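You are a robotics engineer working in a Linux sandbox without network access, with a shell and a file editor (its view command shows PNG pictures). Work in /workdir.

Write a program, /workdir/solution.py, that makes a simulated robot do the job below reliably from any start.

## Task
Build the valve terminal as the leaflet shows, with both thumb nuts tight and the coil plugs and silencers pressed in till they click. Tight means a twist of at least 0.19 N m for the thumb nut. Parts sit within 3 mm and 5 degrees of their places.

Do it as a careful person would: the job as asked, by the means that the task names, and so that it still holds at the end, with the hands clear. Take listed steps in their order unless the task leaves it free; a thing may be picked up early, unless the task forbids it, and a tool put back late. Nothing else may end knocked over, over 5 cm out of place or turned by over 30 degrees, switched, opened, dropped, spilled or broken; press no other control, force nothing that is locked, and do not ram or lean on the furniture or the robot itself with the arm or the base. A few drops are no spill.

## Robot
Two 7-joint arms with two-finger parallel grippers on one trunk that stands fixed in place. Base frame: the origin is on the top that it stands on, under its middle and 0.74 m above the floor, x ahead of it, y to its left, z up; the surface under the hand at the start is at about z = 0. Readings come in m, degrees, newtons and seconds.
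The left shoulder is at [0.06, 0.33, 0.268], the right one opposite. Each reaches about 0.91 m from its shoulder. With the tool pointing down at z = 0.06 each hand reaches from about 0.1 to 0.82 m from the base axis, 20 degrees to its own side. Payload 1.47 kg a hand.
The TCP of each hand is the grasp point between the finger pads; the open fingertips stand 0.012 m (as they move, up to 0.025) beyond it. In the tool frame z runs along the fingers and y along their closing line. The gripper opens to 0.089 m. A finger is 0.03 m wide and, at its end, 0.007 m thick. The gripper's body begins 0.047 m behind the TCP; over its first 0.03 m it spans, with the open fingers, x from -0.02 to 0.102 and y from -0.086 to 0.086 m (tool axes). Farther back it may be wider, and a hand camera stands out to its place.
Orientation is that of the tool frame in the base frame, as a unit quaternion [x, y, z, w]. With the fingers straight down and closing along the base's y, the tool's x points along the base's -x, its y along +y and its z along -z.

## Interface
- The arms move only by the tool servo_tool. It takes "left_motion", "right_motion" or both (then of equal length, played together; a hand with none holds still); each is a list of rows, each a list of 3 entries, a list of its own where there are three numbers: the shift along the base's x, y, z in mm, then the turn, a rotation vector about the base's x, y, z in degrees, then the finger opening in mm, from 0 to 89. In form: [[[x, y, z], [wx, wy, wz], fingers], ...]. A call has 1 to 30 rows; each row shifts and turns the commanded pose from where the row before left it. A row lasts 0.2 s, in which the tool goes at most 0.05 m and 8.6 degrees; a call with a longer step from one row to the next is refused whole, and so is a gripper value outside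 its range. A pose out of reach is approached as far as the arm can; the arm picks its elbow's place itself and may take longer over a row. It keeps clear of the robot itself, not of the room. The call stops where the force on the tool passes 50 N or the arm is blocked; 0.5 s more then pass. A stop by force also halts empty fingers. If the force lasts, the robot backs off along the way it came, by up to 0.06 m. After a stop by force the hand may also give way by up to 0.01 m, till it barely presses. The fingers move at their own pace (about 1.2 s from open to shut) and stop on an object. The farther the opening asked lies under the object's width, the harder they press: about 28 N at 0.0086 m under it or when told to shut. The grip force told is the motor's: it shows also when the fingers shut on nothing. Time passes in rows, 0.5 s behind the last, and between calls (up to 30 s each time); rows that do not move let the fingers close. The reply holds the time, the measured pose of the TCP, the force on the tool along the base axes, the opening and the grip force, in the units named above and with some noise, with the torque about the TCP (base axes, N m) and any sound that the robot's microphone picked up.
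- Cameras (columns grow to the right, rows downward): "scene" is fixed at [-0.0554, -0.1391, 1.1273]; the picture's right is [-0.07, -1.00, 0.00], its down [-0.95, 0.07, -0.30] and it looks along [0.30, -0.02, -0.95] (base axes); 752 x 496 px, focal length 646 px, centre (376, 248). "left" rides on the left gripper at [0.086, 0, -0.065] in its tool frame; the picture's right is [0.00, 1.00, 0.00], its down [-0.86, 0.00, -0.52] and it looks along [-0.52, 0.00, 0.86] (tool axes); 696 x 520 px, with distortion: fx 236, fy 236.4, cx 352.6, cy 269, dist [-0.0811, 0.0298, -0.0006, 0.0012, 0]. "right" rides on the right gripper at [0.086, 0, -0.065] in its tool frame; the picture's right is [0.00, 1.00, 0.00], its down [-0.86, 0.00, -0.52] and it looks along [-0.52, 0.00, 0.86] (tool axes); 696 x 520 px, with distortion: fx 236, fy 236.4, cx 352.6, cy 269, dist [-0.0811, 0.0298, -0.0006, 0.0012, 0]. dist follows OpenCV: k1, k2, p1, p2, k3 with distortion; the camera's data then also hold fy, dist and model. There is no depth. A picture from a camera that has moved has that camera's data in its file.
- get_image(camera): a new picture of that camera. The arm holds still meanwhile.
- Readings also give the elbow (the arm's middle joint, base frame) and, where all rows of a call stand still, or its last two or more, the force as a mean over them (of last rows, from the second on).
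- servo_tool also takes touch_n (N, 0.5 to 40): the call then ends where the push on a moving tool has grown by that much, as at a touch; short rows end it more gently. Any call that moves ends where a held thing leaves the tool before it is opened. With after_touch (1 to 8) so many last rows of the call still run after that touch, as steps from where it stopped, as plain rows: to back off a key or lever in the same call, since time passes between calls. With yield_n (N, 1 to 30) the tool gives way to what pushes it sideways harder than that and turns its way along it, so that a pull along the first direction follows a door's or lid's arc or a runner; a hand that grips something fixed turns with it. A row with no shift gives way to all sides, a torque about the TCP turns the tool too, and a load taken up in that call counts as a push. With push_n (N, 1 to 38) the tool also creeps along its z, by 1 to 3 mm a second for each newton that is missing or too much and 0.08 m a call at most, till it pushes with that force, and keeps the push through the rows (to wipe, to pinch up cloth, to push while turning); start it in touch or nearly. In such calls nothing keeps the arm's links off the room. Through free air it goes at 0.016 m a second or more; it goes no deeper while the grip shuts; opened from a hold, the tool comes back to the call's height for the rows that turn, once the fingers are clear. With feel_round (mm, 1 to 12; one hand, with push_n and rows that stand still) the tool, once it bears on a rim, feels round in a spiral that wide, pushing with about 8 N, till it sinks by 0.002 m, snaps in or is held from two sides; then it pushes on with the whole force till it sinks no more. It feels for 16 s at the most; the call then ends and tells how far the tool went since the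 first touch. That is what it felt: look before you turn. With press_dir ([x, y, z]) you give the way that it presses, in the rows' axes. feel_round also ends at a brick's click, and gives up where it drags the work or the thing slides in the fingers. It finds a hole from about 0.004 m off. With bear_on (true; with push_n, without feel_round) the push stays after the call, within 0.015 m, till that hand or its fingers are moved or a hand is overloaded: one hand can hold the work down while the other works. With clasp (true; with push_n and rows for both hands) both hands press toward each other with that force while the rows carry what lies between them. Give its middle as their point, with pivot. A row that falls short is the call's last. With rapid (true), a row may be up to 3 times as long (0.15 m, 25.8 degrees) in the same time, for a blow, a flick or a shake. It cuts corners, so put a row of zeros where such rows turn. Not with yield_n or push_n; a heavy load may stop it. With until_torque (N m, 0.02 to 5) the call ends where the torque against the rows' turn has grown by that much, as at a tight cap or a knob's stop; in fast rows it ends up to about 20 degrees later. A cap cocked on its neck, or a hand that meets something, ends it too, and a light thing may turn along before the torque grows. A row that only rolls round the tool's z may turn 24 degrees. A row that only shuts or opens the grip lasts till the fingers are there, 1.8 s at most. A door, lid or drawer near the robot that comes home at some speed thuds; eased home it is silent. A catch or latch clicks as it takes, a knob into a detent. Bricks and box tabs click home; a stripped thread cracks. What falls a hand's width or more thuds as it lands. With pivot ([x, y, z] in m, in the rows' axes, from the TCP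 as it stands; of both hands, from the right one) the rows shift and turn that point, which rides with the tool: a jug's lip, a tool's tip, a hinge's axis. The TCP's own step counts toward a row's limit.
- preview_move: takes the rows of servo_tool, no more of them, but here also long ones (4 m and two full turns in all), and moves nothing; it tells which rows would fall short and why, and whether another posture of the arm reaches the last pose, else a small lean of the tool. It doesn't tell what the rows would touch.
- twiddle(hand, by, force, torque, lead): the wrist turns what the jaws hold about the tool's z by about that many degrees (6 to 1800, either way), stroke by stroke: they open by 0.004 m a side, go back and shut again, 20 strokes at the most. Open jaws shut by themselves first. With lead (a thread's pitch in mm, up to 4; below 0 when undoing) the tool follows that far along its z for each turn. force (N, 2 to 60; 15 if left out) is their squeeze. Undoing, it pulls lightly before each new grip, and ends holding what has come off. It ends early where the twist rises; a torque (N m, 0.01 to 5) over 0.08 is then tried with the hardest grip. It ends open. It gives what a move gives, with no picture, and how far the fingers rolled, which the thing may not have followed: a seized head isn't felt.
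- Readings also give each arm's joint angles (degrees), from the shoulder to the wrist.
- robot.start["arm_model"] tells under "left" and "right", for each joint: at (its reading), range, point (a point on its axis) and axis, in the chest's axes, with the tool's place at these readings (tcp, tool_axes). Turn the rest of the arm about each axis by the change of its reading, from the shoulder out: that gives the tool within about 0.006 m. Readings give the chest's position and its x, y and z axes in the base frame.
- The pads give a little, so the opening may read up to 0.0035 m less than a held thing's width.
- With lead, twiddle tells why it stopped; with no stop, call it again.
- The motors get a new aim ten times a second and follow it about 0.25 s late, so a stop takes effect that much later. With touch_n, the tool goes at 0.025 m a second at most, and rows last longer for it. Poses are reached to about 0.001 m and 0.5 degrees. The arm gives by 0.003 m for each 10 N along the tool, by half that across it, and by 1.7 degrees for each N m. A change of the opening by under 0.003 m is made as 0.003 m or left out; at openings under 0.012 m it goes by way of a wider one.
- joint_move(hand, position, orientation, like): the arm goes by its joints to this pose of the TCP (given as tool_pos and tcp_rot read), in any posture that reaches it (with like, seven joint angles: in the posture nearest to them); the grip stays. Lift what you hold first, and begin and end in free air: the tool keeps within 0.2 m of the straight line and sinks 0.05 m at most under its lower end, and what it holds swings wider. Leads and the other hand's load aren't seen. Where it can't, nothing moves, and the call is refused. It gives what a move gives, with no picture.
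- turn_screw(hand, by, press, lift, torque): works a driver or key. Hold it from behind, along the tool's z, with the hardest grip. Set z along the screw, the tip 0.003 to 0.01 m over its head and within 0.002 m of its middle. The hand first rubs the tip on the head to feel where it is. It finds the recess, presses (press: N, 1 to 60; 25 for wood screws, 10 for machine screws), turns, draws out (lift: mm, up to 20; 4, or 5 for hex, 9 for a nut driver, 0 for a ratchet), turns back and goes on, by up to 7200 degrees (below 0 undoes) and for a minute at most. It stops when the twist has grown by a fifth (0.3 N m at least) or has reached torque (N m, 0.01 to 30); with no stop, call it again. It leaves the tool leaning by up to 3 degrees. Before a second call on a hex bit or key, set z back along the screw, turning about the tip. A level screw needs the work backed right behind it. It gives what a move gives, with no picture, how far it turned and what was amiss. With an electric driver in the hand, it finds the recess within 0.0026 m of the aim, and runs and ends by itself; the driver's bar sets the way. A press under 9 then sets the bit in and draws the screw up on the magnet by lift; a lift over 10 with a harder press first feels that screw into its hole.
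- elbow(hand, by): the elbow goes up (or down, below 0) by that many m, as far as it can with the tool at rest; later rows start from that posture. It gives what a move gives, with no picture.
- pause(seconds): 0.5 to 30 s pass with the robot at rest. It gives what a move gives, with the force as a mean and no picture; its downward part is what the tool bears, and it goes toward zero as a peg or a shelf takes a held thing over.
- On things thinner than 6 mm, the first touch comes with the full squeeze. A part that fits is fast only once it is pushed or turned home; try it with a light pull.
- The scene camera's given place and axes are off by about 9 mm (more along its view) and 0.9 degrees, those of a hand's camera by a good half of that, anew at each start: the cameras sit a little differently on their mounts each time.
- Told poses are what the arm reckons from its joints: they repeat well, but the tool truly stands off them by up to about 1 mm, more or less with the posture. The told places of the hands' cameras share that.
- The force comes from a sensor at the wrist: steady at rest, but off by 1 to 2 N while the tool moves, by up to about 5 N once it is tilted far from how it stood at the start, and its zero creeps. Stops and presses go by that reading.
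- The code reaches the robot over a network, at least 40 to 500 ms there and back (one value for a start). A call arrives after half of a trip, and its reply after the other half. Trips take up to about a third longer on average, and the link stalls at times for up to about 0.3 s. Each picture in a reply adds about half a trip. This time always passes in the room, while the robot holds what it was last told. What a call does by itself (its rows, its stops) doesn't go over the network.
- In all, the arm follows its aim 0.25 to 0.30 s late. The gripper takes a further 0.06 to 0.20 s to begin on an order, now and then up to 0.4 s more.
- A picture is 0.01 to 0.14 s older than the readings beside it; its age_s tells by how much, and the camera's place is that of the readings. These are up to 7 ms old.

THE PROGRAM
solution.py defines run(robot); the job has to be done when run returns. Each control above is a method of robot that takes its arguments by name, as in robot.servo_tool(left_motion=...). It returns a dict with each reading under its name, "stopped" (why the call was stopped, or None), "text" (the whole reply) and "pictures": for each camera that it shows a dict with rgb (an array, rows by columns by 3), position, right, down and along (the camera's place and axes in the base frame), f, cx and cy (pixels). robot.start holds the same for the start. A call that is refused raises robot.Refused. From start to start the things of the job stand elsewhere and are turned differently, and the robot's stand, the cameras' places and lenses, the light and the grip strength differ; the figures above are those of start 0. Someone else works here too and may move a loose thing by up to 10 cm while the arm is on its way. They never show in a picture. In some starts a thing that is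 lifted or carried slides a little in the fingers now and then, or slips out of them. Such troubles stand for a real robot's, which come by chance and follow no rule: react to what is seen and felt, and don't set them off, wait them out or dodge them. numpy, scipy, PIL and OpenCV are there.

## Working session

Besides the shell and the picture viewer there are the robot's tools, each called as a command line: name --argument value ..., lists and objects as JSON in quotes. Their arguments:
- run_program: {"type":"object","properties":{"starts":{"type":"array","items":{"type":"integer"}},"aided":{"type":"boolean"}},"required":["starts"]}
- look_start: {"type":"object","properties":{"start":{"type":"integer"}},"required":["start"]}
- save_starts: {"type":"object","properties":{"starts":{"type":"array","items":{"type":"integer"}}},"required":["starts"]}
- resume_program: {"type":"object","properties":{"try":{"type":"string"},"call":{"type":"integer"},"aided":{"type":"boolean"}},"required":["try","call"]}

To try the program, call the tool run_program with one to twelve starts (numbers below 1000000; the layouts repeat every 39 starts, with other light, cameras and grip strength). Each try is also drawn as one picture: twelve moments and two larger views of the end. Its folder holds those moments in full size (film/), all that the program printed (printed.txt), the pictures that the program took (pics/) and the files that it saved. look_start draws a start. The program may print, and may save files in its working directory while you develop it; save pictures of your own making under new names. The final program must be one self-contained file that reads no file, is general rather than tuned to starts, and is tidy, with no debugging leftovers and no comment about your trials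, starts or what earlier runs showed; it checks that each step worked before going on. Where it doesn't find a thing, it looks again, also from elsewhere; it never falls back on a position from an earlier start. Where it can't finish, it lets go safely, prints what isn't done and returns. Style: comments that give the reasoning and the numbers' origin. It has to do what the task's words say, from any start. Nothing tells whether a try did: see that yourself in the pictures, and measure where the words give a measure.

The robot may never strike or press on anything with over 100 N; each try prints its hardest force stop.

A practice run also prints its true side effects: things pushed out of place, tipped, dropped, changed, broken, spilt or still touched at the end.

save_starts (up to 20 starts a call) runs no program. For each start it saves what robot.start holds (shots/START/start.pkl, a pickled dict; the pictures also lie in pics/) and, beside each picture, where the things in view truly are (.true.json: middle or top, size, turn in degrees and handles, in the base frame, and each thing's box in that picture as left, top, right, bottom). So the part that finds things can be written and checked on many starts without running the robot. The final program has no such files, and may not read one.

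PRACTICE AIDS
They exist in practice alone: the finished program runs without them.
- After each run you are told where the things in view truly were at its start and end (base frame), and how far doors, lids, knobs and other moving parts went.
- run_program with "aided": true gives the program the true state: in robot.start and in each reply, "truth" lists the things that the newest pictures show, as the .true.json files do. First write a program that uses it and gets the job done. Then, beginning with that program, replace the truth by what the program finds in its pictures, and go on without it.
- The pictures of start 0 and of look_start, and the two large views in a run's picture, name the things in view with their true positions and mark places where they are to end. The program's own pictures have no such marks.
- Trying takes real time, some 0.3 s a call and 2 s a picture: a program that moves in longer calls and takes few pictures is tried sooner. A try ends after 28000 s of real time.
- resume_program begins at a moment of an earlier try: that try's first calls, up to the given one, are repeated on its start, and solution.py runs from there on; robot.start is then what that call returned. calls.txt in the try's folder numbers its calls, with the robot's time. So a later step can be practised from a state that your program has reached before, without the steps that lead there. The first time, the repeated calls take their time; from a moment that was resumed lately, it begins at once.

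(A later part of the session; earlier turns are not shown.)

```bash
cd /workdir; cat src/50_motion.py; cat dev/simplan.py; cat dev/t81.py; cat dev/t82.py
```

```text
# ---------------------------------------------------------------- moving an arm

FLOOR = 70.0  # hands travel above the tallest loose part (59), since parts may have been moved unseen
HOP = np.array([40, 30, 40, 35, 50, 45, 100])  # the longest joint move, joint by joint: a short one needs no detour
STRAIGHT_WRIST = 16.0  # bent less than this, a tool pose hardly tells one posture from another
PARKING = np.array([-80.0, -25, 0, 112, 0, 93, 0])  # folded and swung out to its own side, the hand 400 high
MARGIN = 10.0  # kept from all that is known while travelling
SWEEP = np.array([1, 1, 0.8, 0.8, 0.5, 0.5, 0.25])  # how much room each joint sweeps, against the first
NO_LOAD = np.zeros((0, 4))  # a load is the spheres of a held part, in the tool's frame
Posture = namedtuple("Posture", "joints cost")


class Space:
    """The room that one arm has while the other stands still."""

    def __init__(self, arm, other, others_joints, solids):
        self.chain = arm.chain
        body = [(np.eye(4), solid) for solid in TRUNK + other.chain.column + other.solids(others_joints)]
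        column = [(np.eye(4), solid) for solid in arm.chain.column]
        self.room, self.column, self.body = Obstacles(solids + body), Obstacles(column), Obstacles(body + column)
        self.guards = Obstacles((np.eye(4), each.chain.guard) for each in (arm, other))

    def for_hand(self, tools, spheres, floor=0.0):
        """The clearance of spheres that ride on the tool, for a stack of its poses."""
        placed = carry(tools, spheres)
        height = (placed[..., 2] - placed[..., 3]).min(-1) - floor
        guarded = self.guards.clearance(carry(tools, GUARDED))
        return np.min([self.room.clearance(placed), self.column.clearance(placed), guarded, height], 0)

    def for_links(self, joints):
        """The clearance of the arm itself, also from its own hand, for a stack of postures."""
        links, hand = self.chain.arm_spheres(joints), carry(self.chain.tool_poses(joints), HAND_HULL)
        own = length(links[:, :5, None, :3] - hand[:, None, :, :3]) - links[:, :5, None, 3] - hand[:, None, :, 3]
        return np.min([self.room.clearance(links), self.column.clearance(links[:, 5:]) + 45, own.min((1, 2)),
                       (links[..., 2] - links[..., 3]).min(-1) - FLOOR / 2], 0)

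    def for_travel(self, joints, spheres):
        return np.minimum(self.for_hand(self.chain.tool_poses(joints), spheres, FLOOR - MARGIN), self.for_links(joints))

    def ways_up(self, tool, hand, load, part=()):
        """The nearest poses in free air that straight moves from this one get to: the plumb one, then slanting ones.

        They are open to the loaded hand, and also to the empty one while the part's posed solids stay behind.
        """
        slants = [Z + 0.8 * turn(angle * Z)[:3, 0] for angle in range(0, 360, 45)]
        both, behind = np.vstack([hand, load]), Obstacles(part)
        for way in [Z] + sorted(slants, key=lambda slant: slant @ tool[:3, 2]):
            tools = np.array([shift(*(rise * way)) @ tool for rise in range(0, 130, 5)])
            room = self.for_hand(tools, hand)
            if way is not Z:
                room = np.minimum(self.for_hand(tools, both), behind.clearance(carry(tools, hand)))
            free = (np.minimum.accumulate(room) > 0.4) & (self.for_hand(tools, both, FLOOR - MARGIN) > MARGIN + 2)
            if free.any():
                yield tools[free.argmax()]

    def route(self, start, goal, spheres, barred, leeway):
        """Postures to pass by straight joint moves, or None: a tree of such moves grows from either end till the two meet.

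        The tool strays no farther than the leeway from the box that its two ends span.
        """
        ends = np.array([start, goal])
        tight, places = self.for_travel(ends, spheres) - 1.5, self.chain.tool_poses(ends)[:, :3, 3]

        def near(postures):
            return (np.abs(self.chain.tool_poses(postures)[:, :3, 3] - places.mean(0)) < np.ptp(places, axis=0) / 2 + leeway).all(1)

        def advance(here, there):
            """The posture to which a straight move gets: there itself, or one well short of what is in the way."""
            line = np.linspace(here, there, int(np.abs(there - here).max() / 2.5) + 2)
            margins = (tight + 0.1 * length(line[:, None] - ends)).min(1).clip(None, MARGIN)  # an end may be nearer to something
            free = (self.for_travel(line, spheres) > margins) & near(line) & (length(line[:, None] - barred) > 12).all(1)
            return there if free.all() else line[max(free.argmin() - 4, 0)]

        def grow(tree, target):
            """Adds a node, which is the way to it from the root, as near to the target as a move from the nearest one gets."""
            way = min(tree, key=lambda way: length((way[-1] - target) * SWEEP))
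            tree.append(way + [advance(way[-1], target)])
            return tree[-1][-1]

        outward, homeward = [[start]], [[goal]]
        detours = (posture for postures in self._detours(ends, spheres) for posture in postures[near(postures)])
        turns = itertools.cycle([(outward, homeward), (homeward, outward)])
        for target, (first, second) in zip(itertools.chain([goal], detours), turns):
            reached = grow(first, target)
            if grow(second, reached) is reached:
                break
        else:
            return None
        path = outward[-1] + homeward[-1][-2::-1]
        for _ in range(2):  # corners are cut from the start on, then from the goal back
            stops = [stop for a, b in zip(path, path[1:]) for stop in (a, (a + b) / 2)] + path[-1:]
            path = stops[:1]
            while len(stops) > 1:
                ahead = next((k for k in range(len(stops) - 1, 1, -1) if advance(stops[0], stops[k]) is stops[k]), 1)
                stops = stops[ahead:]
                path.insert(0, stops[0])
        return path[1:]

    def _detours(self, ends, spheres):
        """Stacks of free postures to head for: over the tool's straight line, then upright ones, then scattered round these."""
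        chain, chance = self.chain, np.random.default_rng(0)
        tools, shares, boldness = chain.tool_poses(ends), chance.random((150, 1)), np.linspace(0.1, 1, 150)[:, None]
        between = ends[0] + shares * (ends[1] - ends[0]) + boldness * chance.normal(0, 25, (150, 7))
        targets = chain.tool_poses(between)
        on_line = tools[0, :3, 3] + shares * (tools[1] - tools[0])[:3, 3]
        targets[:, :3, 3] = on_line + 50 * Z + boldness * chance.normal(0, 60, (150, 3))
        upright = [[swing, shoulder, 0, elbow, 0, 180 - shoulder - elbow, roll] for swing in range(-175, 176, 25)
                   for shoulder, elbow in ((-45, 140), (-35, 130), (-35, 105), (-15, 112), (-10, 85), (10, 95))
                   for roll in np.linspace(*ends[:, 6], 3)]
        plain = np.vstack([chain.solve(raised(tools, height), ends, 12)[0] for height in (50, 110, 200)] + [upright])
        plain = plain[np.argsort(length((plain[:, None] - ends) * SWEEP).sum(1))]
        scattered = np.where(chance.random((900, 1)) < 0.5, chance.choice(ends, 900), chance.choice(plain, 900))
        for postures in chain.solve(targets, between, 6)[0], plain[:60], scattered + chance.normal(0, 30, scattered.shape):
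            # With the elbow folded or the shoulder bent further than this, the robot fears for itself.
            postures = postures[(chain.slack(postures) > 3) & (postures[:, 5] > STRAIGHT_WRIST)
                                & (postures[:, 3] < 160) & (np.abs(postures[:, 1]) < 70)]
            yield postures[self.for_travel(postures, spheres) > MARGIN + 8] if len(postures) else postures


class Arm:
    """One arm with its gripper and camera: what it last reported, and its plain moves."""

    def __init__(self, rig, side):
        self.rig, self.side, self.readings = rig, side, {}
        start = rig.robot.start
        self.chain = Chain(start["arm_model"][side], frame(*start["chest axes"], 1000 * np.array(start["chest position"])))
        self.note(start)
        self.camera = Camera(start["pictures"][side], self.tool)
        self.aim, self.asked = self.tool, WIDEST  # rows go on from what was commanded, not from what was reached
        self.load = NO_LOAD
        self.parking = PARKING
        self.shunned = np.zeros((0, 7))  # postures that the robot would not go to

    def note(self, reply):
        """Takes in a reply's readings; a picture's reply has none."""
        self.readings.update(reply)
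        self.joints, position, quaternion, self.force, width = (
            np.array(self.readings[f"{self.side}_{name}"], float)
            for name in ("joint angles", "tool_pos", "tcp_rot", "ft_force", "grip_width"))
        self.opening, self.tool = 1000 * float(width), shift(*(1000 * position))
        self.tool[:3, :3] = Rotation.from_quat(quaternion).as_matrix()

    @property
    def parked(self):
        return np.abs(self.joints - self.parking).max() < 15

    def solids(self, joints):
        """Rods round the arm and its hand in a posture, with the 40 mm that the robot keeps between its arms."""
        hand = carry(self.chain.tool_poses(joints[None])[0], HAND_HULL)
        spheres = np.vstack([self.chain.arm_spheres(joints[None])[0], hand]) + (0, 0, 0, 40)
        x, y, z = self.chain.shoulder
        return [rod(x, y, 133, (z - 75, z + 75))] + [rod(x, y, r, (z - 0.8 * r, z + 0.8 * r)) for x, y, z, r in spheres]

    def choose_parking(self, space):
        """Swings the folded arm, in thought, from where it is towards its parking for as long as the room allows."""
        postures = np.linspace(np.r_[self.joints[0], PARKING[1:]], PARKING, 20)
        room = np.minimum.accumulate(space.for_travel(postures, hand_spheres(WIDEST)).clip(None, 25))
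        self.parking = postures[room >= room[0]][-1]

    def view_of(self, reply):
        return View(self.camera, reply["pictures"][self.side], self.opening)

    def look(self):
        return self.view_of(self.rig.call("get_image", camera=self.side))

    def servo(self, goal=None, pace=25.0, rest=0, **options):
        """Moves the tool in a straight line by rows of pace mm, then rests for some rows; tells why it stopped early."""
        goal = self.aim if goal is None else goal
        step = difference(self.aim, goal)
        count = int(np.ceil(max(length(step[:3]) / pace, length(step[3:]) / 6, not rest)))
        rows = [[(step[:3] / count).tolist(), (step[3:] / count).tolist(), self.asked] for _ in range(count)]
        rows += [[[0, 0, 0], [0, 0, 0], self.asked]] * rest
        for first in range(0, len(rows), 30):
            stopped = self.rig.call("servo_tool", **{self.side + "_motion": rows[first:first + 30]}, **options)["stopped"]
            if stopped:
                break
        miss = difference(self.tool, goal)
        fell_short = length(miss[:3]) > 12 or length(miss[3:]) > 4
        if stopped and "touch_n" in options:  # the commanded pose stays on the rows' line
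            self.aim = moved(goal, -step * np.clip(miss[:3] @ step[:3] / max(step[:3] @ step[:3], 1e-9), 0, 1))
        else:
            self.aim = self.tool if stopped or fell_short or "push_n" in options else goal
        return stopped or ("out of reach" if fell_short and "push_n" not in options else None)

    def relax(self, unloaded):
        """Gives way to what pushes on the tool, so that nothing springs when the fingers open."""
        for _ in range(2):  # the arm gives by 0.15 mm a newton across the tool, and by twice that along it
            push, along = self.force - unloaded, self.tool[:3, 2]
            self.servo(shift(*(0.15 * (push + (push @ along) * along))) @ self.aim, rest=2)
        self.aim = self.tool

    def go(self, goal, **options):
        """A straight move on which nothing is to be met."""
        if stopped := self.servo(goal, **options):
            raise Setback(f"the hand did not get through ({stopped.split(';')[0]})")

    def grip(self, opening):
        self.asked = float(np.clip(opening, 0, WIDEST))
        self.servo()

    def travel(self, joints, space):
        """Goes to a posture by joint moves; a move that the robot refuses is planned round.

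        A load stays low and near the straight way if it can, so that it does not fall far should it slip.
        """
        spheres, barred = np.vstack([hand_spheres(self.opening), self.load]), np.zeros((0, 7))
        if carry(self.tool, spheres)[:, 2].min() < FLOOR / 2:  # a joint move may sink on its way
            raise Setback("the hand is not in free air")
        for _ in range(4):
            start, leeways = self.joints, (70, 150, np.inf) if len(self.load) else (np.inf,)
            vias = next(filter(None, (space.route(start, joints, spheres, barred, leeway) for leeway in leeways)), None)
            if not vias:
                raise Setback("no free way for the arm")
            try:
                for via in vias:
                    for hop in np.linspace(start, via, int(np.ceil((np.abs(via - start) / HOP).max())) + 1)[1:]:
                        if not self._jump(hop):
                            raise Setback("the arm was stopped on its way")
                    start = via
                return
            except self.rig.robot.Refused:
                barred = np.vstack([barred, (hop + self.joints) / 2])
        self.shunned = np.vstack([self.shunned, joints])
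        raise Setback("the robot refuses the way")

    def _jump(self, joints):
        goal = self.chain.tool_poses(joints[None])[0]
        reply = self.rig.call("joint_move", hand=self.side, position=(goal[:3, 3] / 1000).tolist(), like=joints.tolist(),
                              orientation=Rotation.from_matrix(goal[:3, :3]).as_quat().tolist())
        self.aim = self.tool if reply["stopped"] else goal
        return not reply["stopped"]

    def reach(self, targets, space):
        """The easiest posture from which the tool passes through the targets, or None."""
        joints = self.chain.postures(targets[0])
        first, cost = joints, np.zeros(len(joints))
        for target in targets:
            if len(joints):
                joints, arrived = self.chain.solve(target, joints, 8)
                room, spare = space.for_links(joints), self.chain.slack(joints)
                # The servo moves the elbow a little on its own, so postures with room to spare are better.
                cramps = [30 - spare, 35 - room, 30 - joints[:, 5], joints[:, 3] - 165, np.abs(joints[:, 1]) - 70]
                cost = cost + np.maximum(0, cramps).sum(0) / len(targets)
                within = self.chain.slack(joints - 7 * np.eye(7)[3]) > 8  # close to its column an elbow needs all of its range
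                good = arrived & within & (room > MARGIN) & (joints[:, 5] > STRAIGHT_WRIST)
                first, joints, cost = first[good], joints[good], cost[good]
        if not len(joints):
            return None
        # The servo favours an upright elbow; a wrist that is rolled far takes a wide swing to get to.
        cost = cost + 0.25 * np.abs(self.chain.elbow_lean(first)) + 0.01 * length(first - self.joints)
        cost = cost + 0.1 * np.maximum(0, np.abs(first[:, [2, 4]]) - 60).sum(1)
        cost = cost + 50 * (length((first[:, None] - self.shunned)[..., :6]) < 20).sum(1)  # however the hand is rolled
        return Posture(first[cost.argmin()], cost.min())


class Rig:
    """The robot with both arms."""

    def __init__(self, robot):
        self.robot = robot
        self.arms = [Arm(self, "left"), Arm(self, "right")]
        self.heard = ""

    def call(self, control, **arguments):
        reply = getattr(self.robot, control)(**arguments)
        for arm in self.arms:
            arm.note(reply)
        self.heard += str(reply.get("heard") or "")
        return reply

    def other(self, arm):
        return self.arms[arm is self.arms[0]]
from core import *
KN={'blanking block':BLANK,'clamp bar':CLAMP,'thumb nut':THUMB,'coil plug':COIL_PLUG,'silencer':MUFFLER,'silencer holder':STAND}
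def layout(s,rng):
    rig=Rig(Fake(load(f'/workdir/shots/{s}/start.pkl'))); b=Bench(rig); lo=Lookout(b)
    f=f'/workdir/shots/{s}/M.pkl'
    if os.path.exists(f): b.manifold=load(f)
    else:
        runs=sorted(glob.glob(f'/workdir/runs/*_start{s}/cal.pkl'))
        if runs: b.manifold=load(runs[-1])[0]
        else:
            for a in rig.arms: lo.sight(a.view_of(rig.robot.start))
        pickle.dump(b.manifold,open(f,'wb'))
    T={}
    for g in glob.glob(f'/workdir/shots/{s}/pics/*.true.json'):
        for t in json.load(open(g))['things']: T[t['name'],tuple(t['centre'])]=t
    b.fixtures=[(b.manifold,x) for x in SURROUNDINGS]; vs=list(rng.permutation(4)); tent=None
    for t in T.values():
        c=1000*np.array(t['centre']); n=t['name']; P=shift(c[0],c[1],0)@turn(t['yaw']*Z)
        if n=='leaflet': tent=P; continue
        k=KN.get(n) or (WHITE,BLUE)[vs.pop()%2]
        if k is COIL_PLUG: P=P@turn(90*Z)
        P0=P
        for _ in range(50):
            if k is MUFFLER: P=P0@turn(rng.uniform(0,360)*Z)
            P=P@k.rests[0]; m=apply(P,k.shape.middle); P=shift(*((c-m)*(1,1,0)))@P
            if k is not MUFFLER or free(b,Thing(k,P),P): break
        b.things.append(Thing(k,P))
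    if tent is None: tent=b.manifold@shift(0,265,0)
    b.fixtures+=leaflet(tent,6)
    for a in rig.arms: a.choose_parking(b.space(a,parked=True)); a.joints=a.parking
    return rig,b
def free(b,t,P,margin=0.5):
    body=[(np.eye(4),s) for a in b.rig.arms for s in TRUNK+a.chain.column]
    return Obstacles(b.solids(t)+body).clearance(carry(P,t.kind.spheres))>margin
def disturb(b,t,rng,fall,radius=100):
    for _ in range(100):
        r=rng.integers(len(t.kind.rests)) if fall else 0
        d=radius*np.sqrt(rng.random())*spoke(rng.uniform(0,7))
        P=shift(*(t.middle*(1,1,0)+d))@turn(rng.uniform(0,360)*Z)@t.kind.rests[r]
        if free(b,t,P) and abs(apply(inverse(b.manifold),P[:3,3])[1])<360: t.pose=P; return r
STAT=[]
def way(sp,a,g,spheres,leeways):
    for l in leeways:
        v=sp.route(a,g,spheres,np.zeros((0,7)),l)
        if v: return v,l
    raise Setback('no way')
def drive(b,m,check):
    if not check: return True
    a=m.arm; o=b.rig.other(a); o.joints=o.parking
    try:
        way(b.space(a),a.joints,m.pick.joints,hand_spheres(m.pick.opening),(np.inf,))
        th=check; load_=carry(inverse(m.grasp.tool),th.kind.spheres); t0=time.time()
        v,l=way(b.space(a,th),m.pick.joints,m.place.joints,np.vstack([hand_spheres(m.grasp.width),load_]),(70,150,np.inf))
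        v=[m.pick.joints]+v; line=np.vstack([np.linspace(p,q,20) for p,q in zip(v,v[1:])]); P=a.chain.tool_poses(line)[:,:3,3]
        STAT.append((th.kind.name,l,P[:,2].max(),length(np.diff(P,axis=0)).sum(),time.time()-t0,len(v),m.pick.joints,m.place.joints))
    except Setback: return False
    a.joints=m.place.joints; return True
def job(s,seed,mode,verbose=False,routes=True):
    rng=np.random.default_rng(seed); rig,b=layout(s,rng); out=[]; J=Job(rig.robot); J.bench=b; J.rig=rig; early=[]
    J.lookout.inspect=lambda t: False
    def shift_(t,m):
        if m: early.append((t.kind.name,'put')); t.pose=m.place.pose; return True
        d=b.plan_drag(t); early.append((t.kind.name,'drag %s lean %.0f'%(d.way.round(),np.degrees(np.arccos(-d.access.pose[2,2]))) if d else 'none'))
        if d: t.pose=shift(*d.way)@t.pose
        return bool(d)
    J.shift=shift_; t0=time.time()
    for _ in range(8*(not mode)):
        if J.make_room(None): break
    if early: print(s,'early',early,'%.0fs'%(time.time()-t0),flush=True)
    for step in STEPS:
        goal=b.manifold@step.place; things=sorted(b.loose(step.kind),key=lambda t:length(t.middle-goal[:3,3]))
        if not things: continue
        r=0
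        if mode: things=things[:1]; r=disturb(b,things[0],rng,mode=='fall')
        p0=things[0].middle; t0=time.time(); moves=[]; ok=False
        for n in range(5):
            t,m=choose(b,things,goal)
            if m is None:
                t=things[0]; d=b.plan_drag(t)
                if not d: break
                d.arm.joints=d.arm.parking; b.rig.other(d.arm).joints=b.rig.other(d.arm).parking
                try: way(b.space(d.arm),d.arm.joints,d.access.joints,hand_spheres(0),(np.inf,))
                except Setback: moves.append('noroute-drag'); b.barred.append((d.arm.side,d.access.pose)); continue
                t.pose=shift(*d.way)@t.pose; moves.append('drag %s %s lean %.0f c%.0f'%(d.arm.side[0],d.way.round(),np.degrees(np.arccos(-d.access.pose[2,2])),d.access.cost)); continue
            if not drive(b,m,routes and t):
                moves.append('noroute'); b.barred.append((m.arm.side,m.pick.pose@m.grasp.tool)); continue
            moves.append('%s%s%s %.0f+%.0f+%.0f'%(m.arm.side[0],'F' if m.pick.joints[5]<0 else '','' if m.fits else '>',m.grasp.cost,m.pick.cost,m.place.cost))
            if m.fits: ok=True; break
            t.pose=m.place.pose; things=[t]
        t=t or things[0]; t.pose,t.fitted=goal,True; b.barred.clear()
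        out.append((s,step.kind.name,r,ok,moves,time.time()-t0,p0))
        if verbose or not ok or len(moves)>2 or 'drag' in str(moves) or time.time()-t0>25: print(s,seed,step.name,'rest',r,p0.round(),apply(inverse(b.manifold),p0).round(),ok,moves,'%.1fs'%(time.time()-t0),flush=True)
    return out
def choose(b,things,goal):
    plans=[(t,b.plan(t,goal,(0,))) for t in things]
    plans=sorted(((t,m) for t,m in plans if m and move_cost(m)<AWKWARD),key=lambda p:move_cost(p[1]))
    for t,m in itertools.chain(plans,((t,b.plan(t,goal)) for t in things)):
        if m: return t,m
    return None,None
if __name__=='__main__':
    mode=sys.argv[1] if sys.argv[1]!='-' else None; R=[]
    for s in eval(sys.argv[2]): R+=job(s,int(sys.argv[3])+s,mode,len(sys.argv)>4)
    import collections
    print('n',len(R),'fail',sum(not r[3] for r in R),'moves',collections.Counter(len(r[4]) for r in R),'flipped',sum('F' in m for r in R for m in r[4]),'noroute',sum(m=='noroute' for r in R for m in r[4]),'time %.1f max %.1f'%(np.mean([r[5] for r in R]),max(r[5] for r in R)))
    pickle.dump(R,open('/tmp/R_%s_%s.pkl'%(mode,sys.argv[2].replace(' ','')),'wb'))
    print('leeways',collections.Counter(x[1] for x in STAT),'height pct',np.percentile([x[2] for x in STAT],[50,90,97,100]),'len',np.percentile([x[3] for x in STAT],[50,90,97,100]),'time',np.percentile([x[4] for x in STAT],[50,90,97,100]))
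    for x in STAT:
        if x[1]>150: print(x[0],x[1],round(x[2]),round(x[3]),'%.0fs'%x[4],x[6].round(),x[7].round())
from simplan import *
# one part close to a column or the foot
def one(rig,b,step,t):
    goal=b.manifold@step.place; moves=[]; t0=time.time(); b.barred.clear()
    for a in rig.arms: a.joints=a.parking
    for n in range(6):
        m=b.plan(t,goal)
        if m is None:
            d=b.plan_drag(t)
            if not d: return False,moves,time.time()-t0
            for a in rig.arms: a.joints=a.parking
            try: way(b.space(d.arm),d.arm.joints,d.access.joints,hand_spheres(0),(np.inf,))
            except Setback: moves.append('noroute-drag'); b.barred.append((d.arm.side,d.access.pose)); continue
            t.pose=shift(*d.way)@t.pose; moves.append('drag %s %s lean %.0f c%.0f'%(d.arm.side[0],d.way[:2].round(),np.degrees(np.arccos(-d.access.pose[2,2])),d.access.cost)); continue
        if not drive(b,m,t): moves.append('noroute'); b.barred.append((m.arm.side,m.pick.pose@m.grasp.tool)); continue
        gi=[g is m.grasp for g in t.kind.grasps].index(True)
        moves.append('%s%s g%d %.0f+%.0f+%.0f'%(m.arm.side[0],'' if m.fits else '>',gi,m.grasp.cost,m.pick.cost,m.place.cost))
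        if m.fits or m.place.cost<30: return True,moves,time.time()-t0
        t.pose=m.place.pose
    return False,moves,time.time()-t0
def case(seed,kinds):
    rng=np.random.default_rng(seed); s=int(rng.choice([5,25,27,16,6,15,1,28,8,12] if seed<1000 else [5,25,27,28,8,6]))
    rig,b=layout(s,rng); b.things=[]
    kind=kinds[seed%len(kinds)]; step=[x for x in STEPS if x.kind is kind][0]
    for st in STEPS[:STEPS.index(step)]:
        f=Thing(st.kind,b.manifold@st.place); f.fitted=True
        if EARLY==0: b.things.append(f)
    t=Thing(kind,np.eye(4)); b.things.append(t)
    while True:
        if seed>=1000: c=min(rig.arms,key=lambda a:length(a.chain.shoulder-b.manifold[:3,3])).chain.shoulder*(1,1,0)+rng.uniform(96,130)*spoke(np.radians(rng.uniform(-50,15)*np.sign(b.manifold[1,3])))
        elif rng.random()<0.8: c=rig.arms[rng.integers(2)].chain.shoulder*(1,1,0)+rng.uniform(96,130)*spoke(np.radians(rng.uniform(-120,120)))
        else: c=rng.uniform(81,105)*spoke(np.radians(rng.uniform(-95,95)))
        P=turn(rng.uniform(0,360)*Z)@kind.rests[0]; P=shift(*((c-apply(P,kind.shape.middle))*(1,1,0)))@P
        if free(b,t,P,4): break
    t.pose=P; return s,rig,b,step,t
EARLY=1
if __name__=='__main__':
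    kinds=eval(sys.argv[1]); R=[]
    for seed in eval(sys.argv[2]):
        s,rig,b,step,t=case(seed,kinds); p=t.middle; rho=min(length((p-a.chain.shoulder)[:2]) for a in rig.arms); h=heading(t.pose)
        ok,moves,dt=one(rig,b,step,t); R.append((ok,dt,'drag' in str(moves)))
        print(seed,'L',s,t.kind.name,p[:2].round(),'rho %.0f yaw %.0f'%(rho,h),'OK' if ok else 'FAIL',moves,'%.0fs'%dt,flush=True)
    R=np.array(R); print('n',len(R),'fail',(R[:,0]==0).sum(),'drags',R[:,2].sum(),'time',R[:,1].mean(),R[:,1].max())
from t81 import *
for s,xy in ((25,(159,315)),(27,(10,412)),(27,(77,-46))):
    rig,b=layout(s,np.random.default_rng(0)); t=min(b.things,key=lambda t:length(t.middle[:2]-xy))
    print(s,t.kind.name,one(rig,b,[x for x in STEPS if x.kind is t.kind][0],t))
print(WHITE.turns_needed,len(WHITE.grasps))
```

```bash
cd /workdir; grep -vE "^  #" runs/035_start34/log.txt | tail -60 | cut -c1-220; ls runs/035_start34; grep -n "TRUNK" -A6 src/30_robot.py | head -40
```

```text
   manifold [-0.58 -0.15  0.54 -0.06 -0.02  0.13]
   measure 0.48 [-0.12 -0.11 -0.37  0.    0.    0.  ] truth []
   manifold [-0.57 -0.12  0.32  0.05  0.    0.17]
SEAT coil plug in station 3 True from [-0.39  0.15 10.2  -0.14 -0.02 -0.12] to [-0.19  0.45  3.6   0.4   0.58 -1.85]
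DONE fitting the coil plug in station 3 1224s
   manifold [ 0.06  0.04  0.94  0.02  0.09 -0.07]
DONE pressing in the coil plug in station 3 1240s
DRAG coil plug [-35. 106.   9.] left way [-14.  69.   0.] tool z [ 0.  0. -1.] cost 59
   obs 15 things 0.5s  +coil (-33,106,9|-12,90 s1.4 t2.8)
   obs 15 things 0.5s  +coil (-42,144,9|-13,90 s1.4 t2.7)
   truth after []
AGAIN fitting the coil plug in station 5 1269s
PICK coil plug [-42. 144.   9.] left STAGE to [297. -29.   9.] cost 12 46 12 real 1958
   REFUSED joint_move it found no way there; nothing moved [ 72. -70.  56. 172.  54.  75. 156.]
   REFUSED joint_move it found no way there; nothing moved [ 72. -70.  56. 172.  54.  75. 156.]
   REFUSED joint_move it found no way there; nothing moved [ 72. -70.  56. 172.  54.  75. 156.]
   REFUSED joint_move it found no way there; nothing moved [ 72. -70.  56. 172.  54.  75. 156.]
SAY fitting the coil plug in station 5: the robot refuses the way
   obs 15 things 0.2s  
AGAIN fitting the coil plug in station 5 1281s
PICK coil plug [-42. 144.   9.] left STAGE to [126.   1.   9.] cost 25 60 10 real 1974
   REFUSED joint_move it found no way there; nothing moved [ 72. -69.  56. 172.  53.  73.  66.]
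   REFUSED joint_move it found no way there; nothing moved [ 72. -69.  56. 172.  53.  73.  66.]
   REFUSED joint_move it found no way there; nothing moved [ 72. -69.  56. 172.  53.  73.  66.]
   REFUSED joint_move it found no way there; nothing moved [ 72. -69.  56. 172.  53.  73.  66.]
SAY fitting the coil plug in station 5: the robot refuses the way
   obs 15 things 0.1s  
AGAIN fitting the coil plug in station 5 1290s
PICK coil plug [-42. 144.   9.] left STAGE to [126.   1.   9.] cost 25 76 10 real 1989
   REFUSED joint_move it found no way there; nothing moved [  72.  -69.   56.  172.   53.   73. -114.]
   REFUSED joint_move it found no way there; nothing moved [  72.  -69.   56.  172.   53.   73. -114.]
   REFUSED joint_move it found no way there; nothing moved [  72.  -69.   56.  172.   53.   73. -114.]
   REFUSED joint_move it found no way there; nothing moved [  72.  -69.   56.  172.   53.   73. -114.]
SAY fitting the coil plug in station 5: the robot refuses the way
   obs 15 things 0.2s  
AGAIN fitting the coil plug in station 5 1306s
DRAG coil plug [-42. 144.   9.] right way [-22.  33.   0.] tool z [-0.37  0.21 -0.91] cost 35
   obs 15 things 0.1s  
   obs 15 things 0.4s  +coil (-65,177,9|-14,90 s1.0 t2.8)
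   truth after []
AGAIN fitting the coil plug in station 5 1350s
PICK coil plug [-65. 177.   9.] left STAGE to [126.   1.   9.] cost 12 74 9 real 2069
   REFUSED joint_move it found no way there; nothing moved [ 82. -79.  57. 174.  56.  83. -17.]
   REFUSED joint_move it found no way there; nothing moved [ 82. -79.  57. 174.  56.  83. -17.]
   REFUSED joint_move it found no way there; nothing moved [ 82. -79.  57. 174.  56.  83. -17.]
   REFUSED joint_move it found no way there; nothing moved [ 82. -79.  57. 174.  56.  83. -17.]
SAY fitting the coil plug in station 5: the robot refuses the way
   obs 15 things 0.2s  
AGAIN fitting the coil plug in station 5 1375s
PICK coil plug [-65. 177.   9.] left STAGE to [297. -29.   9.] cost 12 90 12 real 2100
   REFUSED joint_move it found no way there; nothing moved [ 83. -78.  56. 174.  55.  81. 164.]
   REFUSED joint_move it found no way there; nothing moved [ 83. -78.  56. 174.  55.  81. 164.]
   REFUSED joint_move it found no way there; nothing moved [ 83. -78.  56. 174.  55.  81. 164.]
   REFUSED joint_move it found no way there; nothing moved [ 80. -72.  42. 165.  45.  94. 167.]
SAY fitting the coil plug in station 5: the robot refuses the way
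   obs 15 things 0.1s  
AGAIN fitting the coil plug in station 5 1385s
SAY Stopped: fitting the coil plug in station 5 does not succeed. Not done: fitting the coil plug in station 5, pressing in the coil plug in station 5, fitting the left silencer, pressing in the left silencer, fitting th
   obs 15 things 0.1s  
SAY real 2124 cpu 147 sim 1396 calls 656 pics 111 fitted 11
001_r.pkl
002_r.pkl
003_r.pkl
004_l.pkl
005_l.pkl
006_l.pkl
007_l.pkl
008_l.pkl
009_l.pkl
010_l.pkl
011_l.pkl
012_l.pkl
013_l.pkl
014_l.pkl
015_l.pkl
016_l.pkl
017_r.pkl
018_r.pkl
019_r.pkl
020_r.pkl
021_r.pkl
022_l.pkl
023_l.pkl
024_l.pkl
025_l.pkl
026_l.pkl
027_l.pkl
028_l.pkl
029_l.pkl
030_l.pkl
031_l.pkl
032_l.pkl
033_l.pkl
034_l.pkl
035_l.pkl
036_l.pkl
037_l.pkl
038_r.pkl
039_r.pkl
040_r.pkl
041_r.pkl
042_r.pkl
043_l.pkl
044_l.pkl
045_l.pkl
046_l.pkl
047_l.pkl
048_l.pkl
049_l.pkl
050_l.pkl
051_l.pkl
052_l.pkl
053_l.pkl
054_l.pkl
055_l.pkl
056_r.pkl
057_r.pkl
058_r.pkl
059_r.pkl
060_r.pkl
061_r.pkl
062_r.pkl
063_r.pkl
064_r.pkl
065_r.pkl
066_r.pkl
067_r.pkl
068_r.pkl
069_r.pkl
070_r.pkl
071_r.pkl
072_r.pkl
073_r.pkl
074_r.pkl
075_r.pkl
076_r.pkl
077_r.pkl
078_r.pkl
079_r.pkl
080_r.pkl
081_l.pkl
082_l.pkl
083_l.pkl
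084_l.pkl
085_l.pkl
086_l.pkl
087_l.pkl
088_l.pkl
089_l.pkl
090_l.pkl
091_l.pkl
092_l.pkl
093_r.pkl
094_r.pkl
095_r.pkl
096_r.pkl
097_l.pkl
098_l.pkl
099_l.pkl
100_l.pkl
101_l.pkl
102_l.pkl
103_l.pkl
104_l.pkl
105_l.pkl
106_l.pkl
107_r.pkl
108_r.pkl
109_l.pkl
110_l.pkl
111_l.pkl
cal.pkl
calls.txt
film
film.png
log.txt
pics
printed.txt
solution.py
start.pkl
tent.pkl
48:TRUNK = [rod(0, 0, 50, (0, 62)), rod(0, 0, 35, (62, 91)), box((-112, 72), (-28, 28), (91, 108)), rod(-78, 0, 40, (100, 122)),
49-         box((-75, 15), (-25, 25), (108, 260)), box((-330, -25), (-45, 45), (260, 900))]
50-
51-
52-class Chain:
53-    """One arm's kinematics, from the model that the robot tells."""
54-
```

```bash
cd /workdir; cat src/80_handling.py; cat src/70_lookout.py
```

```text
# ---------------------------------------------------------------- picking up and putting down

class Hold:
    """A part between an arm's fingers, with its pose in the tool's frame."""

    def __init__(self, thing, move):
        self.thing, self.move, self.arm, self.shape = thing, move, move.arm, thing.kind.shape
        # Closing, the fingers centre the part and square it up; along their faces it stays as it lay.
        to_middle = shift(*self.shape.middle)
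        planned = inverse(move.grasp.tool) @ to_middle
        step = difference(planned, inverse(self.arm.tool) @ thing.pose @ to_middle) * (1, 0, 1, 0, 1, 0)
        self.pose = moved(planned, step) @ inverse(to_middle)

    @property
    def lost(self):
        return self.arm.opening < self.move.grasp.width - 4.5  # the pads give by up to 3.5

    def measure(self, view):
        """Finds the part in the fingers, where it may have slid downward and outward, and gives its edges' support."""
        cover, slide = Obstacles(view.hand(0)), unit(view.tool[:3, 2] - Z)
        axes = frame(np.cross(view.tool[:3, 1], slide), view.tool[:3, 1], slide, 0 * Z)
        # The camera lies in the plane that a part can swivel in, so only the long bar shows a swivel.
        swivels = (0, -4, 4) if self.thing.kind is CLAMP else (0,)
        # Sideways it may seem as far off as the arm stands off its told pose.
        guesses = [shift(*(slid * slide)) @ view.tool @ shift(y=aside) @ turn(angle * Y) @ self.pose
                   for slid in (0, 2, 4.5) for angle in swivels for aside in (0, -1.2, 1.2)]
        fits = [best_fit(view, self.shape, some, cover, stiffness((0.05, 0.5, 0.5, 0.1, 0.05 + max(swivels), 0.1), axes))
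                for some in (guesses[:3], guesses)]
        pose, backing = fits[int(fits[1][1] > fits[0][1] + 0.1)]
        if self.thing.kind is CLAMP:  # how far along it the fingers are shows only at the hole and the end under the camera
            hole = min((np.array([x, 0, 10]) for x, _ in STUDS), key=lambda hole: length(apply(pose, hole) - view.eye))
            guesses = [pose @ shift(along) for along in sorted(np.linspace(-6, 6, 9), key=abs)]
            better, share = best_fit(view, BAR.around(hole, 14), guesses, cover, stiffness((2, 0.3, 0.01, 0.01, 0.01, 0.01), pose))
            if share > 0.88 and view.shows(view.pixels(apply(pose, hole)), 20):  # the long edges alone make two thirds
                pose = better
        self.pose = inverse(view.tool) @ pose
        self.arm.load = carry(self.pose, self.thing.kind.spheres)
        return backing


class Hands:
    """Takes parts from the table and puts them back on it."""

    def __init__(self, lookout):
        self.lookout, self.bench = lookout, lookout.bench
        self.hold = None

    def look_again(self, arm, thing):
        """Finds a part anew in this arm's picture, and gives it as it now lies; it has to be about where it was."""
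        view = arm.look()
        if thing.studied and self.lookout.confirm(view, thing):
            return thing
        thing.sharpness = 0
        self.lookout.observe(view)
        near = [other for other in self.bench.loose(thing.kind) if length(other.middle - thing.middle) < 20]
        if not near:
            raise Setback(f"the {thing.kind.name} is no longer there")
        return min(near, key=lambda other: length(other.middle - thing.middle))

    def approach(self, arm, access, tool):
        """Takes an empty hand over a pose of the tool."""
        with self.bench.barring(arm, tool):
            self.bench.send(arm, access.joints, access.opening)

    def pick(self, thing, move):
        """Takes a part and lifts it into free air."""
        bench, arm, kind, grasp = self.bench, move.arm, thing.kind, move.grasp
        self.approach(arm, move.pick, move.pick.pose @ grasp.tool)
        thing = self.look_again(arm, thing)
        pose = kind.twin_near(thing.pose, move.pick.pose)
        access = bench.access(arm, bench.space(arm, thing), kind, grasp, pose[None], PICK_GAPS)
        if access is None or thing.gap_to(move.pick.pose)[1] > 20:
            raise Setback(f"the {kind.name} lies otherwise than it seemed")
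        move, tool = move._replace(pick=access), pose @ grasp.tool
        if access.opening != move.pick.opening or abs(arm.asked - access.opening) > 0.5:
            arm.grip(access.opening)
        thing.sharpness, thing.unsure = 0, True  # should this fail, the part is to be read anew and studied
        with bench.barring(arm, tool):
            arm.go(access.hover)
            arm.go(raised(tool, LIFT), touch_n=8)
            arm.go(tool, pace=5, touch_n=8, rest=1)

        # Someone may have moved it meanwhile; if not, this closest look tells best how it will sit in the fingers.
        thing.pose = pose
        if not self.lookout.confirm(arm.look(), thing):
            raise Setback(f"the {kind.name} is not between the fingers")
        arm.grip(0)
        if abs(arm.opening - grasp.width + 1.5) > 3:
            arm.grip(access.opening)
            raise Setback(f"the fingers did not close on the {kind.name} as they should")
        bench.things.remove(thing)
        self.hold = Hold(thing, move)
        arm.load = carry(self.hold.pose, kind.spheres)
        arm.go(raised(tool, LIFT), pace=12)
        arm.go(access.hover, pace=15)

    def carry_to(self, access):
        hold = self.hold
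        try:
            self.bench.send(hold.arm, access.joints)
        except Setback:
            if not hold.lost:
                self.bench.barred.append((hold.arm.side, access.pose @ hold.move.grasp.tool))
            raise

    def let_go(self, opening):
        """Opens the fingers, and gives the part as it stays behind."""
        hold, self.hold = self.hold, None
        thing, hold.arm.load = Thing(hold.thing.kind, hold.arm.tool @ hold.pose), NO_LOAD
        self.bench.things.append(thing)
        hold.arm.grip(opening)
        return thing

    def set_down(self, access):
        """Puts the held part on the table, by touch."""
        hold, arm = self.hold, self.hold.arm
        self.carry_to(access)
        hold.measure(arm.look())
        # However the part sits in the fingers now, the hand keeps its planned tilt and only stops higher or lower.
        tool = access.pose @ hold.move.grasp.tool
        planned, held = (apply(pose, hold.shape.edge_points)[:, 2].min() for pose in (access.pose, tool @ hold.pose))
        tool = raised(tool, max(planned - held, -1))
        arm.go(raised(tool, LIFT), touch_n=8)
        if not arm.servo(raised(tool, 6), pace=5, touch_n=5):  # a part that has swivelled far touches sooner
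            arm.servo(raised(tool, -3), pace=1.5, touch_n=3)
        if hold.lost:
            raise Setback(f"the {hold.thing.kind.name} slipped")
        thing = self.let_go(access.opening)
        if (flat := laid_flat(thing.kind, thing.pose)) is not None:  # let go, it settles
            thing.pose = flat
        self.lookout.upset.add(thing.kind)
        self.withdraw(arm)
        self.lookout.observe(arm.look())

    def drag(self, thing, drag):
        """Slides a part over the table, pressing on it with the shut fingertips, whose pads grip better than the table does."""
        arm, was = drag.arm, thing.middle
        self.approach(arm, drag.access, drag.access.pose)
        thing = self.look_again(arm, thing)
        if length(thing.middle - was) > 4:
            raise Setback(f"the {thing.kind.name} lies otherwise than it seemed")
        tool = shift(*(thing.middle - was)) @ drag.access.pose
        with self.bench.barring(arm, tool):
            arm.go(raised(tool, LIFT), touch_n=8)
            arm.go(raised(tool, 5), pace=5, touch_n=8)
        push, stretches = max(1, arm.force[2] + 5), round(length(drag.way) / 10)
        arm.servo(raised(tool, -8), pace=1.5, touch_n=3)
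        level = arm.tool[2, 3]
        arm.servo(rest=2, push_n=push, press_dir=[0, 0, -1])
        for _ in range(stretches):
            stopped = arm.servo(shift(*drag.way / stretches) @ arm.aim, pace=3, touch_n=15, push_n=push, press_dir=[0, 0, -1])
            if stopped or abs(arm.tool[2, 3] - level) > 4:  # the part tumbles, or the fingertips have left it
                break
        thing.pose, thing.sharpness = shift(*((arm.tool - tool)[:3, 3] * (1, 1, 0))) @ thing.pose, 0
        self.lookout.upset.add(thing.kind)
        self.withdraw(arm)
        self.lookout.observe(arm.look())

    def withdraw(self, arm):
        """Takes a hand up into free air. Close to its own body the robot may refuse the plumb way, but not a slanting one."""
        space, hand = self.bench.space(arm), hand_spheres(arm.opening)
        if space.for_hand(arm.tool[None], np.vstack([hand, arm.load]), FLOOR - MARGIN)[0] <= MARGIN:
            arm.servo(raised(arm.aim, LIFT), pace=12, touch_n=15)
            for hover in itertools.chain(space.ways_up(arm.aim, hand, arm.load), [raised(arm.aim, 70)]):
                if not arm.servo(hover, touch_n=10):
                    break

    def recover(self):
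        """After a setback: puts down what is still held, frees the hands, and looks at where it happened."""
        hold = self.hold
        if hold and not hold.lost:
            self.withdraw(hold.arm)
            for access in self.bench.lodgings(hold.thing, hold.move):
                with contextlib.suppress(Setback):
                    self.set_down(access)
                if not self.hold or hold.lost:
                    break
                self.withdraw(hold.arm)
            else:  # no way anywhere: down to whatever lies below, so that nothing falls
                hold.arm.servo(raised(hold.arm.aim, -hold.arm.aim[2, 3]), pace=3, touch_n=4)
                self.let_go(hold.arm.opening + 6).unsure = True
        if self.hold:
            self.lookout.miss(hold.thing.kind, np.minimum(hold.arm.tool[:3, 3], (np.inf, np.inf, 60)))
            self.hold, hold.arm.load = None, NO_LOAD
        for arm in self.bench.rig.arms:
            if not arm.parked:
                self.withdraw(arm)
                self.lookout.observe(arm.look())
# ---------------------------------------------------------------- looking about

Viewpoint = namedtuple("Viewpoint", "cost arm joints tool")
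Clue = namedtuple("Clue", "weight kind point")  # a place worth studying for a missing part
GRID = np.stack(np.meshgrid(np.arange(-600.0, 601, 20), np.arange(-370.0, 401, 20), [8.0]), -1)[:, :, 0]  # over the table


class Lookout:
    """Takes the pictures, and keeps what the bench knows in step with them."""

    def __init__(self, bench):
        self.bench, self.rig = bench, bench.rig
        self.sightings, self.sheets, self.latest = [], [], None
        self.upset = set()  # kinds of which a part may have fallen over
        self.clues, self.followed, self.last_loss = [], [], 0 * Z
        self.doubt = np.ones(GRID.shape[:2])  # how much it is worth looking at each cell of the grid

    def viewpoints(self, arm, point, height, ahead):
        """From all round, easy postures with the fingers down that have a point this far below and ahead of the camera."""
        space, mount = self.bench.space(arm, parked=True), arm.camera.told_mount
        place = shift(-ahead, 0, height) @ DOWN @ shift(*-mount[:3, 3])
        tools = np.array([shift(*point) @ turn(yaw * Z) @ place for yaw in range(0, 360, 30)])
        found = []
        for tool in tools[space.for_hand(tools, hand_spheres(WIDEST), FLOOR - MARGIN) > MARGIN + 2]:
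            eye = (tool @ mount)[:3, 3]
            if not any(solids.hide(eye, point[None])[0] for solids in (space.room, space.column)):
                joints, cost = arm.reach([tool], space) or (None, np.inf)
                if cost < AWKWARD:  # the arm that is out already saves parking it
                    found.append(Viewpoint(cost + 10 * (not self.rig.other(arm).parked), arm, joints, tool))
        return found

    def visit(self, options, cost=lambda option: option.cost):
        """Takes a picture from the best viewpoint that the arm gets to; gives the view, or None."""
        for option in sorted(options, key=cost)[:4]:
            try:
                self.bench.send(option.arm, option.joints, opening=WIDEST)
                return option.arm.look()
            except Setback:
                continue
        return None

    # ------------------------------------------------ the fixed scene

    def sight(self, view):
        """Measures the manifold in a picture and adjusts it, and the cameras, to all measures so far."""
        if sighting := sight_manifold(view, self.bench.manifold):
            self.sightings.append(sighting)
            self.bench.manifold = calibrate([arm.camera for arm in self.rig.arms], self.sightings)

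    def begin(self):
        """Finds the manifold, has each camera see it from all sides to learn where that camera sits, and reads these views."""
        bench, views = self.bench, [arm.view_of(self.rig.robot.start) for arm in self.rig.arms]
        for view in views:
            self.sight(view)
        if bench.manifold is None:
            self.seek_manifold()
        bench.fixtures = [(bench.manifold, solid) for solid in SURROUNDINGS]
        bench.fixtures += [(bench.manifold @ pose, solid) for pose, solid in LEAFLET_ZONE]
        for arm in self.rig.arms:
            arm.choose_parking(bench.space(arm, parked=True))
        for arm in self.rig.arms[::-1]:
            options = [option for x in (-45, 45) for option in self.viewpoints(arm, apply(bench.manifold, (x, 0, 45)), 210, 100)]
            for _ in range(7):
                if sum(sighting.view.camera is arm.camera for sighting in self.sightings) > 3:
                    break
                taken = np.array([view.tool for view in views if view.camera is arm.camera])

                def sameness(option):
                    steps = difference(taken, np.broadcast_to(option.tool, taken.shape))
                    return option.cost - (0.1 * length(steps[:, :2]).clip(0, 150) + 0.6 * length(steps[:, 3:]).clip(0, 70)).min()

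                if view := self.visit(options, sameness):
                    views.append(view)
                    self.sight(view)
        self.find_leaflet(views)
        for view in views[2:]:
            self.observe(view)

    def seek_manifold(self):
        """Looks for the manifold from well above the leaflet, over the middle of each arm's reach."""
        for arm, y, yaw in itertools.product(self.rig.arms, (0, 150, -150), (0, 40, -40)):
            tool = shift(300, y, 400) @ turn(yaw * Z) @ DOWN
            posture = arm.reach([tool], self.bench.space(arm, parked=True))
            if view := posture and self.visit([Viewpoint(posture.cost, arm, posture.joints, tool)]):
                self.sight(view)
            if self.bench.manifold is not None:
                return
        raise Setback("the manifold is nowhere to be seen")

    def find_leaflet(self, views):
        """Fits the leaflet to where paper hides the table, and keeps the arms off its true place from then on."""
        bench, samples = self.bench, []
        for view in views:
            evidence = self.evidence(view, [])
            pixels = np.flatnonzero(evidence.colours == TABLE_TOP)[::17]
            gains = evidence.gain(evidence.coarse_tones.reshape(-1, 3)[pixels], LIGHT, TABLE_TOP)
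            samples.append((view.eye, evidence.rays[pixels], gains))

        def paper(values):
            tents = [Obstacles(leaflet(pose)[1:]) for pose in bench.manifold @ planar(values)]
            return np.array([sum(gains[tent.cast(eye, rays)[1] >= 0].sum() for eye, rays, gains in samples) for tent in tents])

        guesses = np.array(list(itertools.product(range(-150, 151, 60), range(165, 320, 25), range(-16, 17, 8))), float)
        best, _ = climb(paper, guesses, np.array([210, 100]), steps=(10, 6, 4, 3, 2, 1))
        self.sheets = leaflet(bench.manifold @ planar(best[None])[0], grown=8)
        bench.fixtures = [(bench.manifold, solid) for solid in SURROUNDINGS] + self.sheets

    # ------------------------------------------------ the parts

    def scene(self, things):
        """What a camera has before it besides its own hand, the table first: the fixed scene, the robot, and these things."""
        posed = [(self.bench.manifold, solid) for solid in [TABLE] + MANIFOLD.solids] + self.sheets
        return posed + self.bench.body + [solid for thing in things for solid in thing.solids]

    def evidence(self, view, things):
        return Evidence(view, self.scene(things) + view.hand(2.5))

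    def cover(self, view, thing, grown):
        """All that may hide a part in a picture."""
        return Obstacles(self.scene(other for other in self.bench.things if other is not thing) + view.hand(grown))

    def covered(self, camera, tool, opening=WIDEST):
        """Which cells of the grid a camera sees from this pose of its hand, near enough to be sure of a plug."""
        eye, cells = tool @ camera.mount, apply(self.bench.manifold, GRID.reshape(-1, 3))
        seen = camera.shows(camera.pixels(apply(inverse(eye), cells)), 15) & (length(cells - eye[:3, 3]) < 450)
        cover = Obstacles(self.scene(self.bench.things) + hand_in_view(tool, opening, 2.5))
        seen[seen] = ~cover.hide(eye[:3, 3], cells[seen], grown=3)
        return seen.reshape(GRID.shape[:2])

    def observe(self, view):
        """Reads a picture: a part that it gainsays, or shows much better than before, is found anew."""
        things, self.latest = self.bench.things, view
        evidence, doubted = self.evidence(view, [thing for thing in things if thing.fitted]), {}
        for thing in sorted((thing for thing in things if not thing.fitted), key=lambda thing: length(thing.middle - view.eye)):
            seen = evidence.appraise(thing.kind.shape, thing.pose)
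            judged = seen.share > 0.4 and length(thing.middle - view.eye) < FARTHEST - 60
            if judged and (seen.fit < 0.1 or seen.sharpness > 1.25 * thing.sharpness):
                doubted[thing] = seen.fit
            else:
                evidence.paint(thing.solids)
        wanted = {kind for kind in KINDS if sum(thing.kind is kind and thing.fitted for thing in things) < kind.count}
        fresh = detect(evidence, wanted, self.upset, doubted)
        taken = Obstacles(solid for thing in fresh for solid in thing.solids)
        for thing, fit in doubted.items():
            if fit < 0 or taken.clearance(carry(thing.pose, thing.kind.spheres)) < -3:
                things.remove(thing)
                self.suspect(thing.middle, 0.3 * (fit < 0))
        for thing in fresh:
            same = [old for old in doubted if old.kind is thing.kind and np.less(thing.gap_to(old.pose), (6, 20)).all()]
            thing.unsure = same[0].unsure if same else thing.kind in self.upset
        things += fresh
        for kind in KINDS:  # where there seem to be too many, the least sure are old places or illusions
            ranked = sorted((thing for thing in things if thing.kind is kind),
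                            key=lambda thing: -thing.trust - 9 * thing.fitted - 4 * thing.studied - 0.5 * (thing in fresh))
            for thing in ranked[kind.count:]:
                things.remove(thing)
        self.doubt[self.covered(view.camera, view.tool, view.opening)] *= 0.15
        for kind in filter(self.bench.missing, self.upset):
            for area, patch in evidence.patches([TELLTALE[kind]], anywhere=True):
                point = view.eye + unit(evidence.rays[patch].mean(0)) * (np.median(evidence.depth.ravel()[patch]) - 15)
                self.clues.append(Clue(min(area, 400) / (100 + length(point - self.last_loss)), kind, point))

    def confirm(self, view, thing):
        """Whether a picture shows a part within a few mm of where it is thought to be; its pose is refined on the way."""
        return refine(view, thing, self.cover(view, thing, 0), stiffness((1.5, 1.5, 0.3, 0.2, 0.2, 3))) > 0.33

    def miss(self, kind, point):
        """Notes that a part was lost at a point; falling, it may have pushed others."""
        for thing in self.bench.things:
            if length(thing.middle - point) < 200 and not thing.studied:
                thing.sharpness = 0
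        self.upset.add(kind)
        self.suspect(point, 3)
        self.clues, self.followed, self.last_loss = [Clue(0, kind, point)], [], point

    def suspect(self, point, weight=1.0):
        """Makes the next search begin round this point."""
        self.doubt += weight * np.exp(-0.5 * (length((apply(self.bench.manifold, GRID) - point)[..., :2]) / 90) ** 2)

    def search(self):
        """Takes and reads one more picture, of the part of the table that is most in doubt."""
        bench, cells = self.bench, apply(self.bench.manifold, GRID)
        body = Obstacles(self.scene(bench.things)[1:])
        free = body.clearance(np.dstack([cells, np.zeros(cells.shape[:2])])[..., None, :]) > 8
        # Parts are laid out within reach, and seldom behind the leaflet or at the table's rim.
        worth = free * np.exp(-(length(GRID[..., :2] / (560, 330)) / 1.1) ** 4)
        for _ in range(8):
            most = cv2.GaussianBlur(self.doubt * worth, (0, 0), 3) * free
            point = cells.reshape(-1, 3)[most.argmax()]
            options = [option for arm in self.rig.arms for height, ahead in ((250, 70), (230, 210))
                       for option in self.viewpoints(arm, point, height, ahead)]
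            stake = (self.doubt * worth * (length(cells - point) < 300)).sum()
            view = self.visit(options, lambda option: option.cost
                              - 80 * (self.doubt * worth)[self.covered(option.arm.camera, option.tool)].sum() / stake)
            self.doubt[length(cells - point) < 70] *= 0.3
            if view:
                return self.observe(view)
        raise Setback("the arms find no place to look from")

    def survey(self):
        """Looks about till the whole kit is known, so that no hand comes down on a part unseen."""
        for _ in range(10):
            if any(map(self.bench.missing, KINDS)):
                self.search()

    def find(self, kind):
        """The loose parts of a kind; one that is missing is searched for first, as it may lie in the way."""
        for count in range(32):
            if not self.bench.missing(kind):
                break
            if count == 7:  # the terminal itself has the best hiding places
                self.upset.add(kind)
                self.clues += [Clue(0, kind, apply(self.bench.manifold, (x, 0, 70))) for x in (0, -130, 130)]
            clues = [clue for clue in self.clues
                     if clue.kind is kind and all(length(clue.point - point) > 45 for point in self.followed)]
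            if clues and count % 2 == 0:
                self.followed.append(max(clues, key=lambda clue: clue.weight).point)
                self.study(kind, self.followed[-1])
            else:
                self.search()
        if not self.bench.loose(kind):
            raise Setback(f"no {kind.name} is to be found")
        return self.bench.loose(kind)

    def study(self, kind, point):
        """Takes pictures of a point from three sides, and finds the part of a kind that is missing or unsure there."""
        options = [option for arm in self.rig.arms for height, ahead in ((165, 70), (160, 135), (240, 120))
                   for option in self.viewpoints(arm, point, height, ahead)]
        views, close = [], [self.latest] if length(self.latest.eye - point) < 200 else []

        def sameness(option):
            line = (option.tool @ option.arm.camera.mount)[:3, 3] - point
            apart = min([length(unit(line) - unit(view.eye - point)) for view in views] + [0.9])
            return option.cost + 0.15 * length(line) - 80 * apart + 15 * bool(views and option.arm.camera is not views[-1].camera)

        for _ in range(3):
            if view := self.visit(options, sameness):
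                views.append(view)
                self.observe(view)
        # What single pictures have made of it gives way to what they show together.
        guesses = [thing for thing in self.bench.loose(kind) if thing.unsure and length((thing.middle - point)[:2]) < 60]
        guess = min(guesses, key=lambda thing: length(thing.middle - point), default=None)
        others = [thing for thing in self.bench.things if thing is not guess]
        if views and (guess or self.bench.missing(kind)):
            evidences = [self.evidence(view, others) for view in views + close]
            places = [self.bench.manifold @ step.place for step in STEPS if step.kind is kind]
            if found := reconstruct(evidences, kind, guess.middle if guess else point, places):
                self.bench.things[:] = others + [found]
        if guess:
            guess.sharpness, guess.unsure = 0, False

    def inspect(self, thing):
        """Looks closely at a part that is unsure, or was only seen from afar; tells whether it did."""
        point = np.append(thing.middle[:2], apply(thing.pose, thing.kind.shape.edge_points)[:, 2].max() + 3)
        if thing.unsure:
            self.study(thing.kind, point)
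            return True
        if thing.sharpness > 0.7 or thing.inspected:
            return False
        thing.inspected = True
        for height, ahead in ((165, 70), (190, 150), (260, 60)):
            if view := self.visit([option for arm in self.rig.arms for option in self.viewpoints(arm, point, height, ahead)]):
                self.observe(view)
                return True
        return False
```

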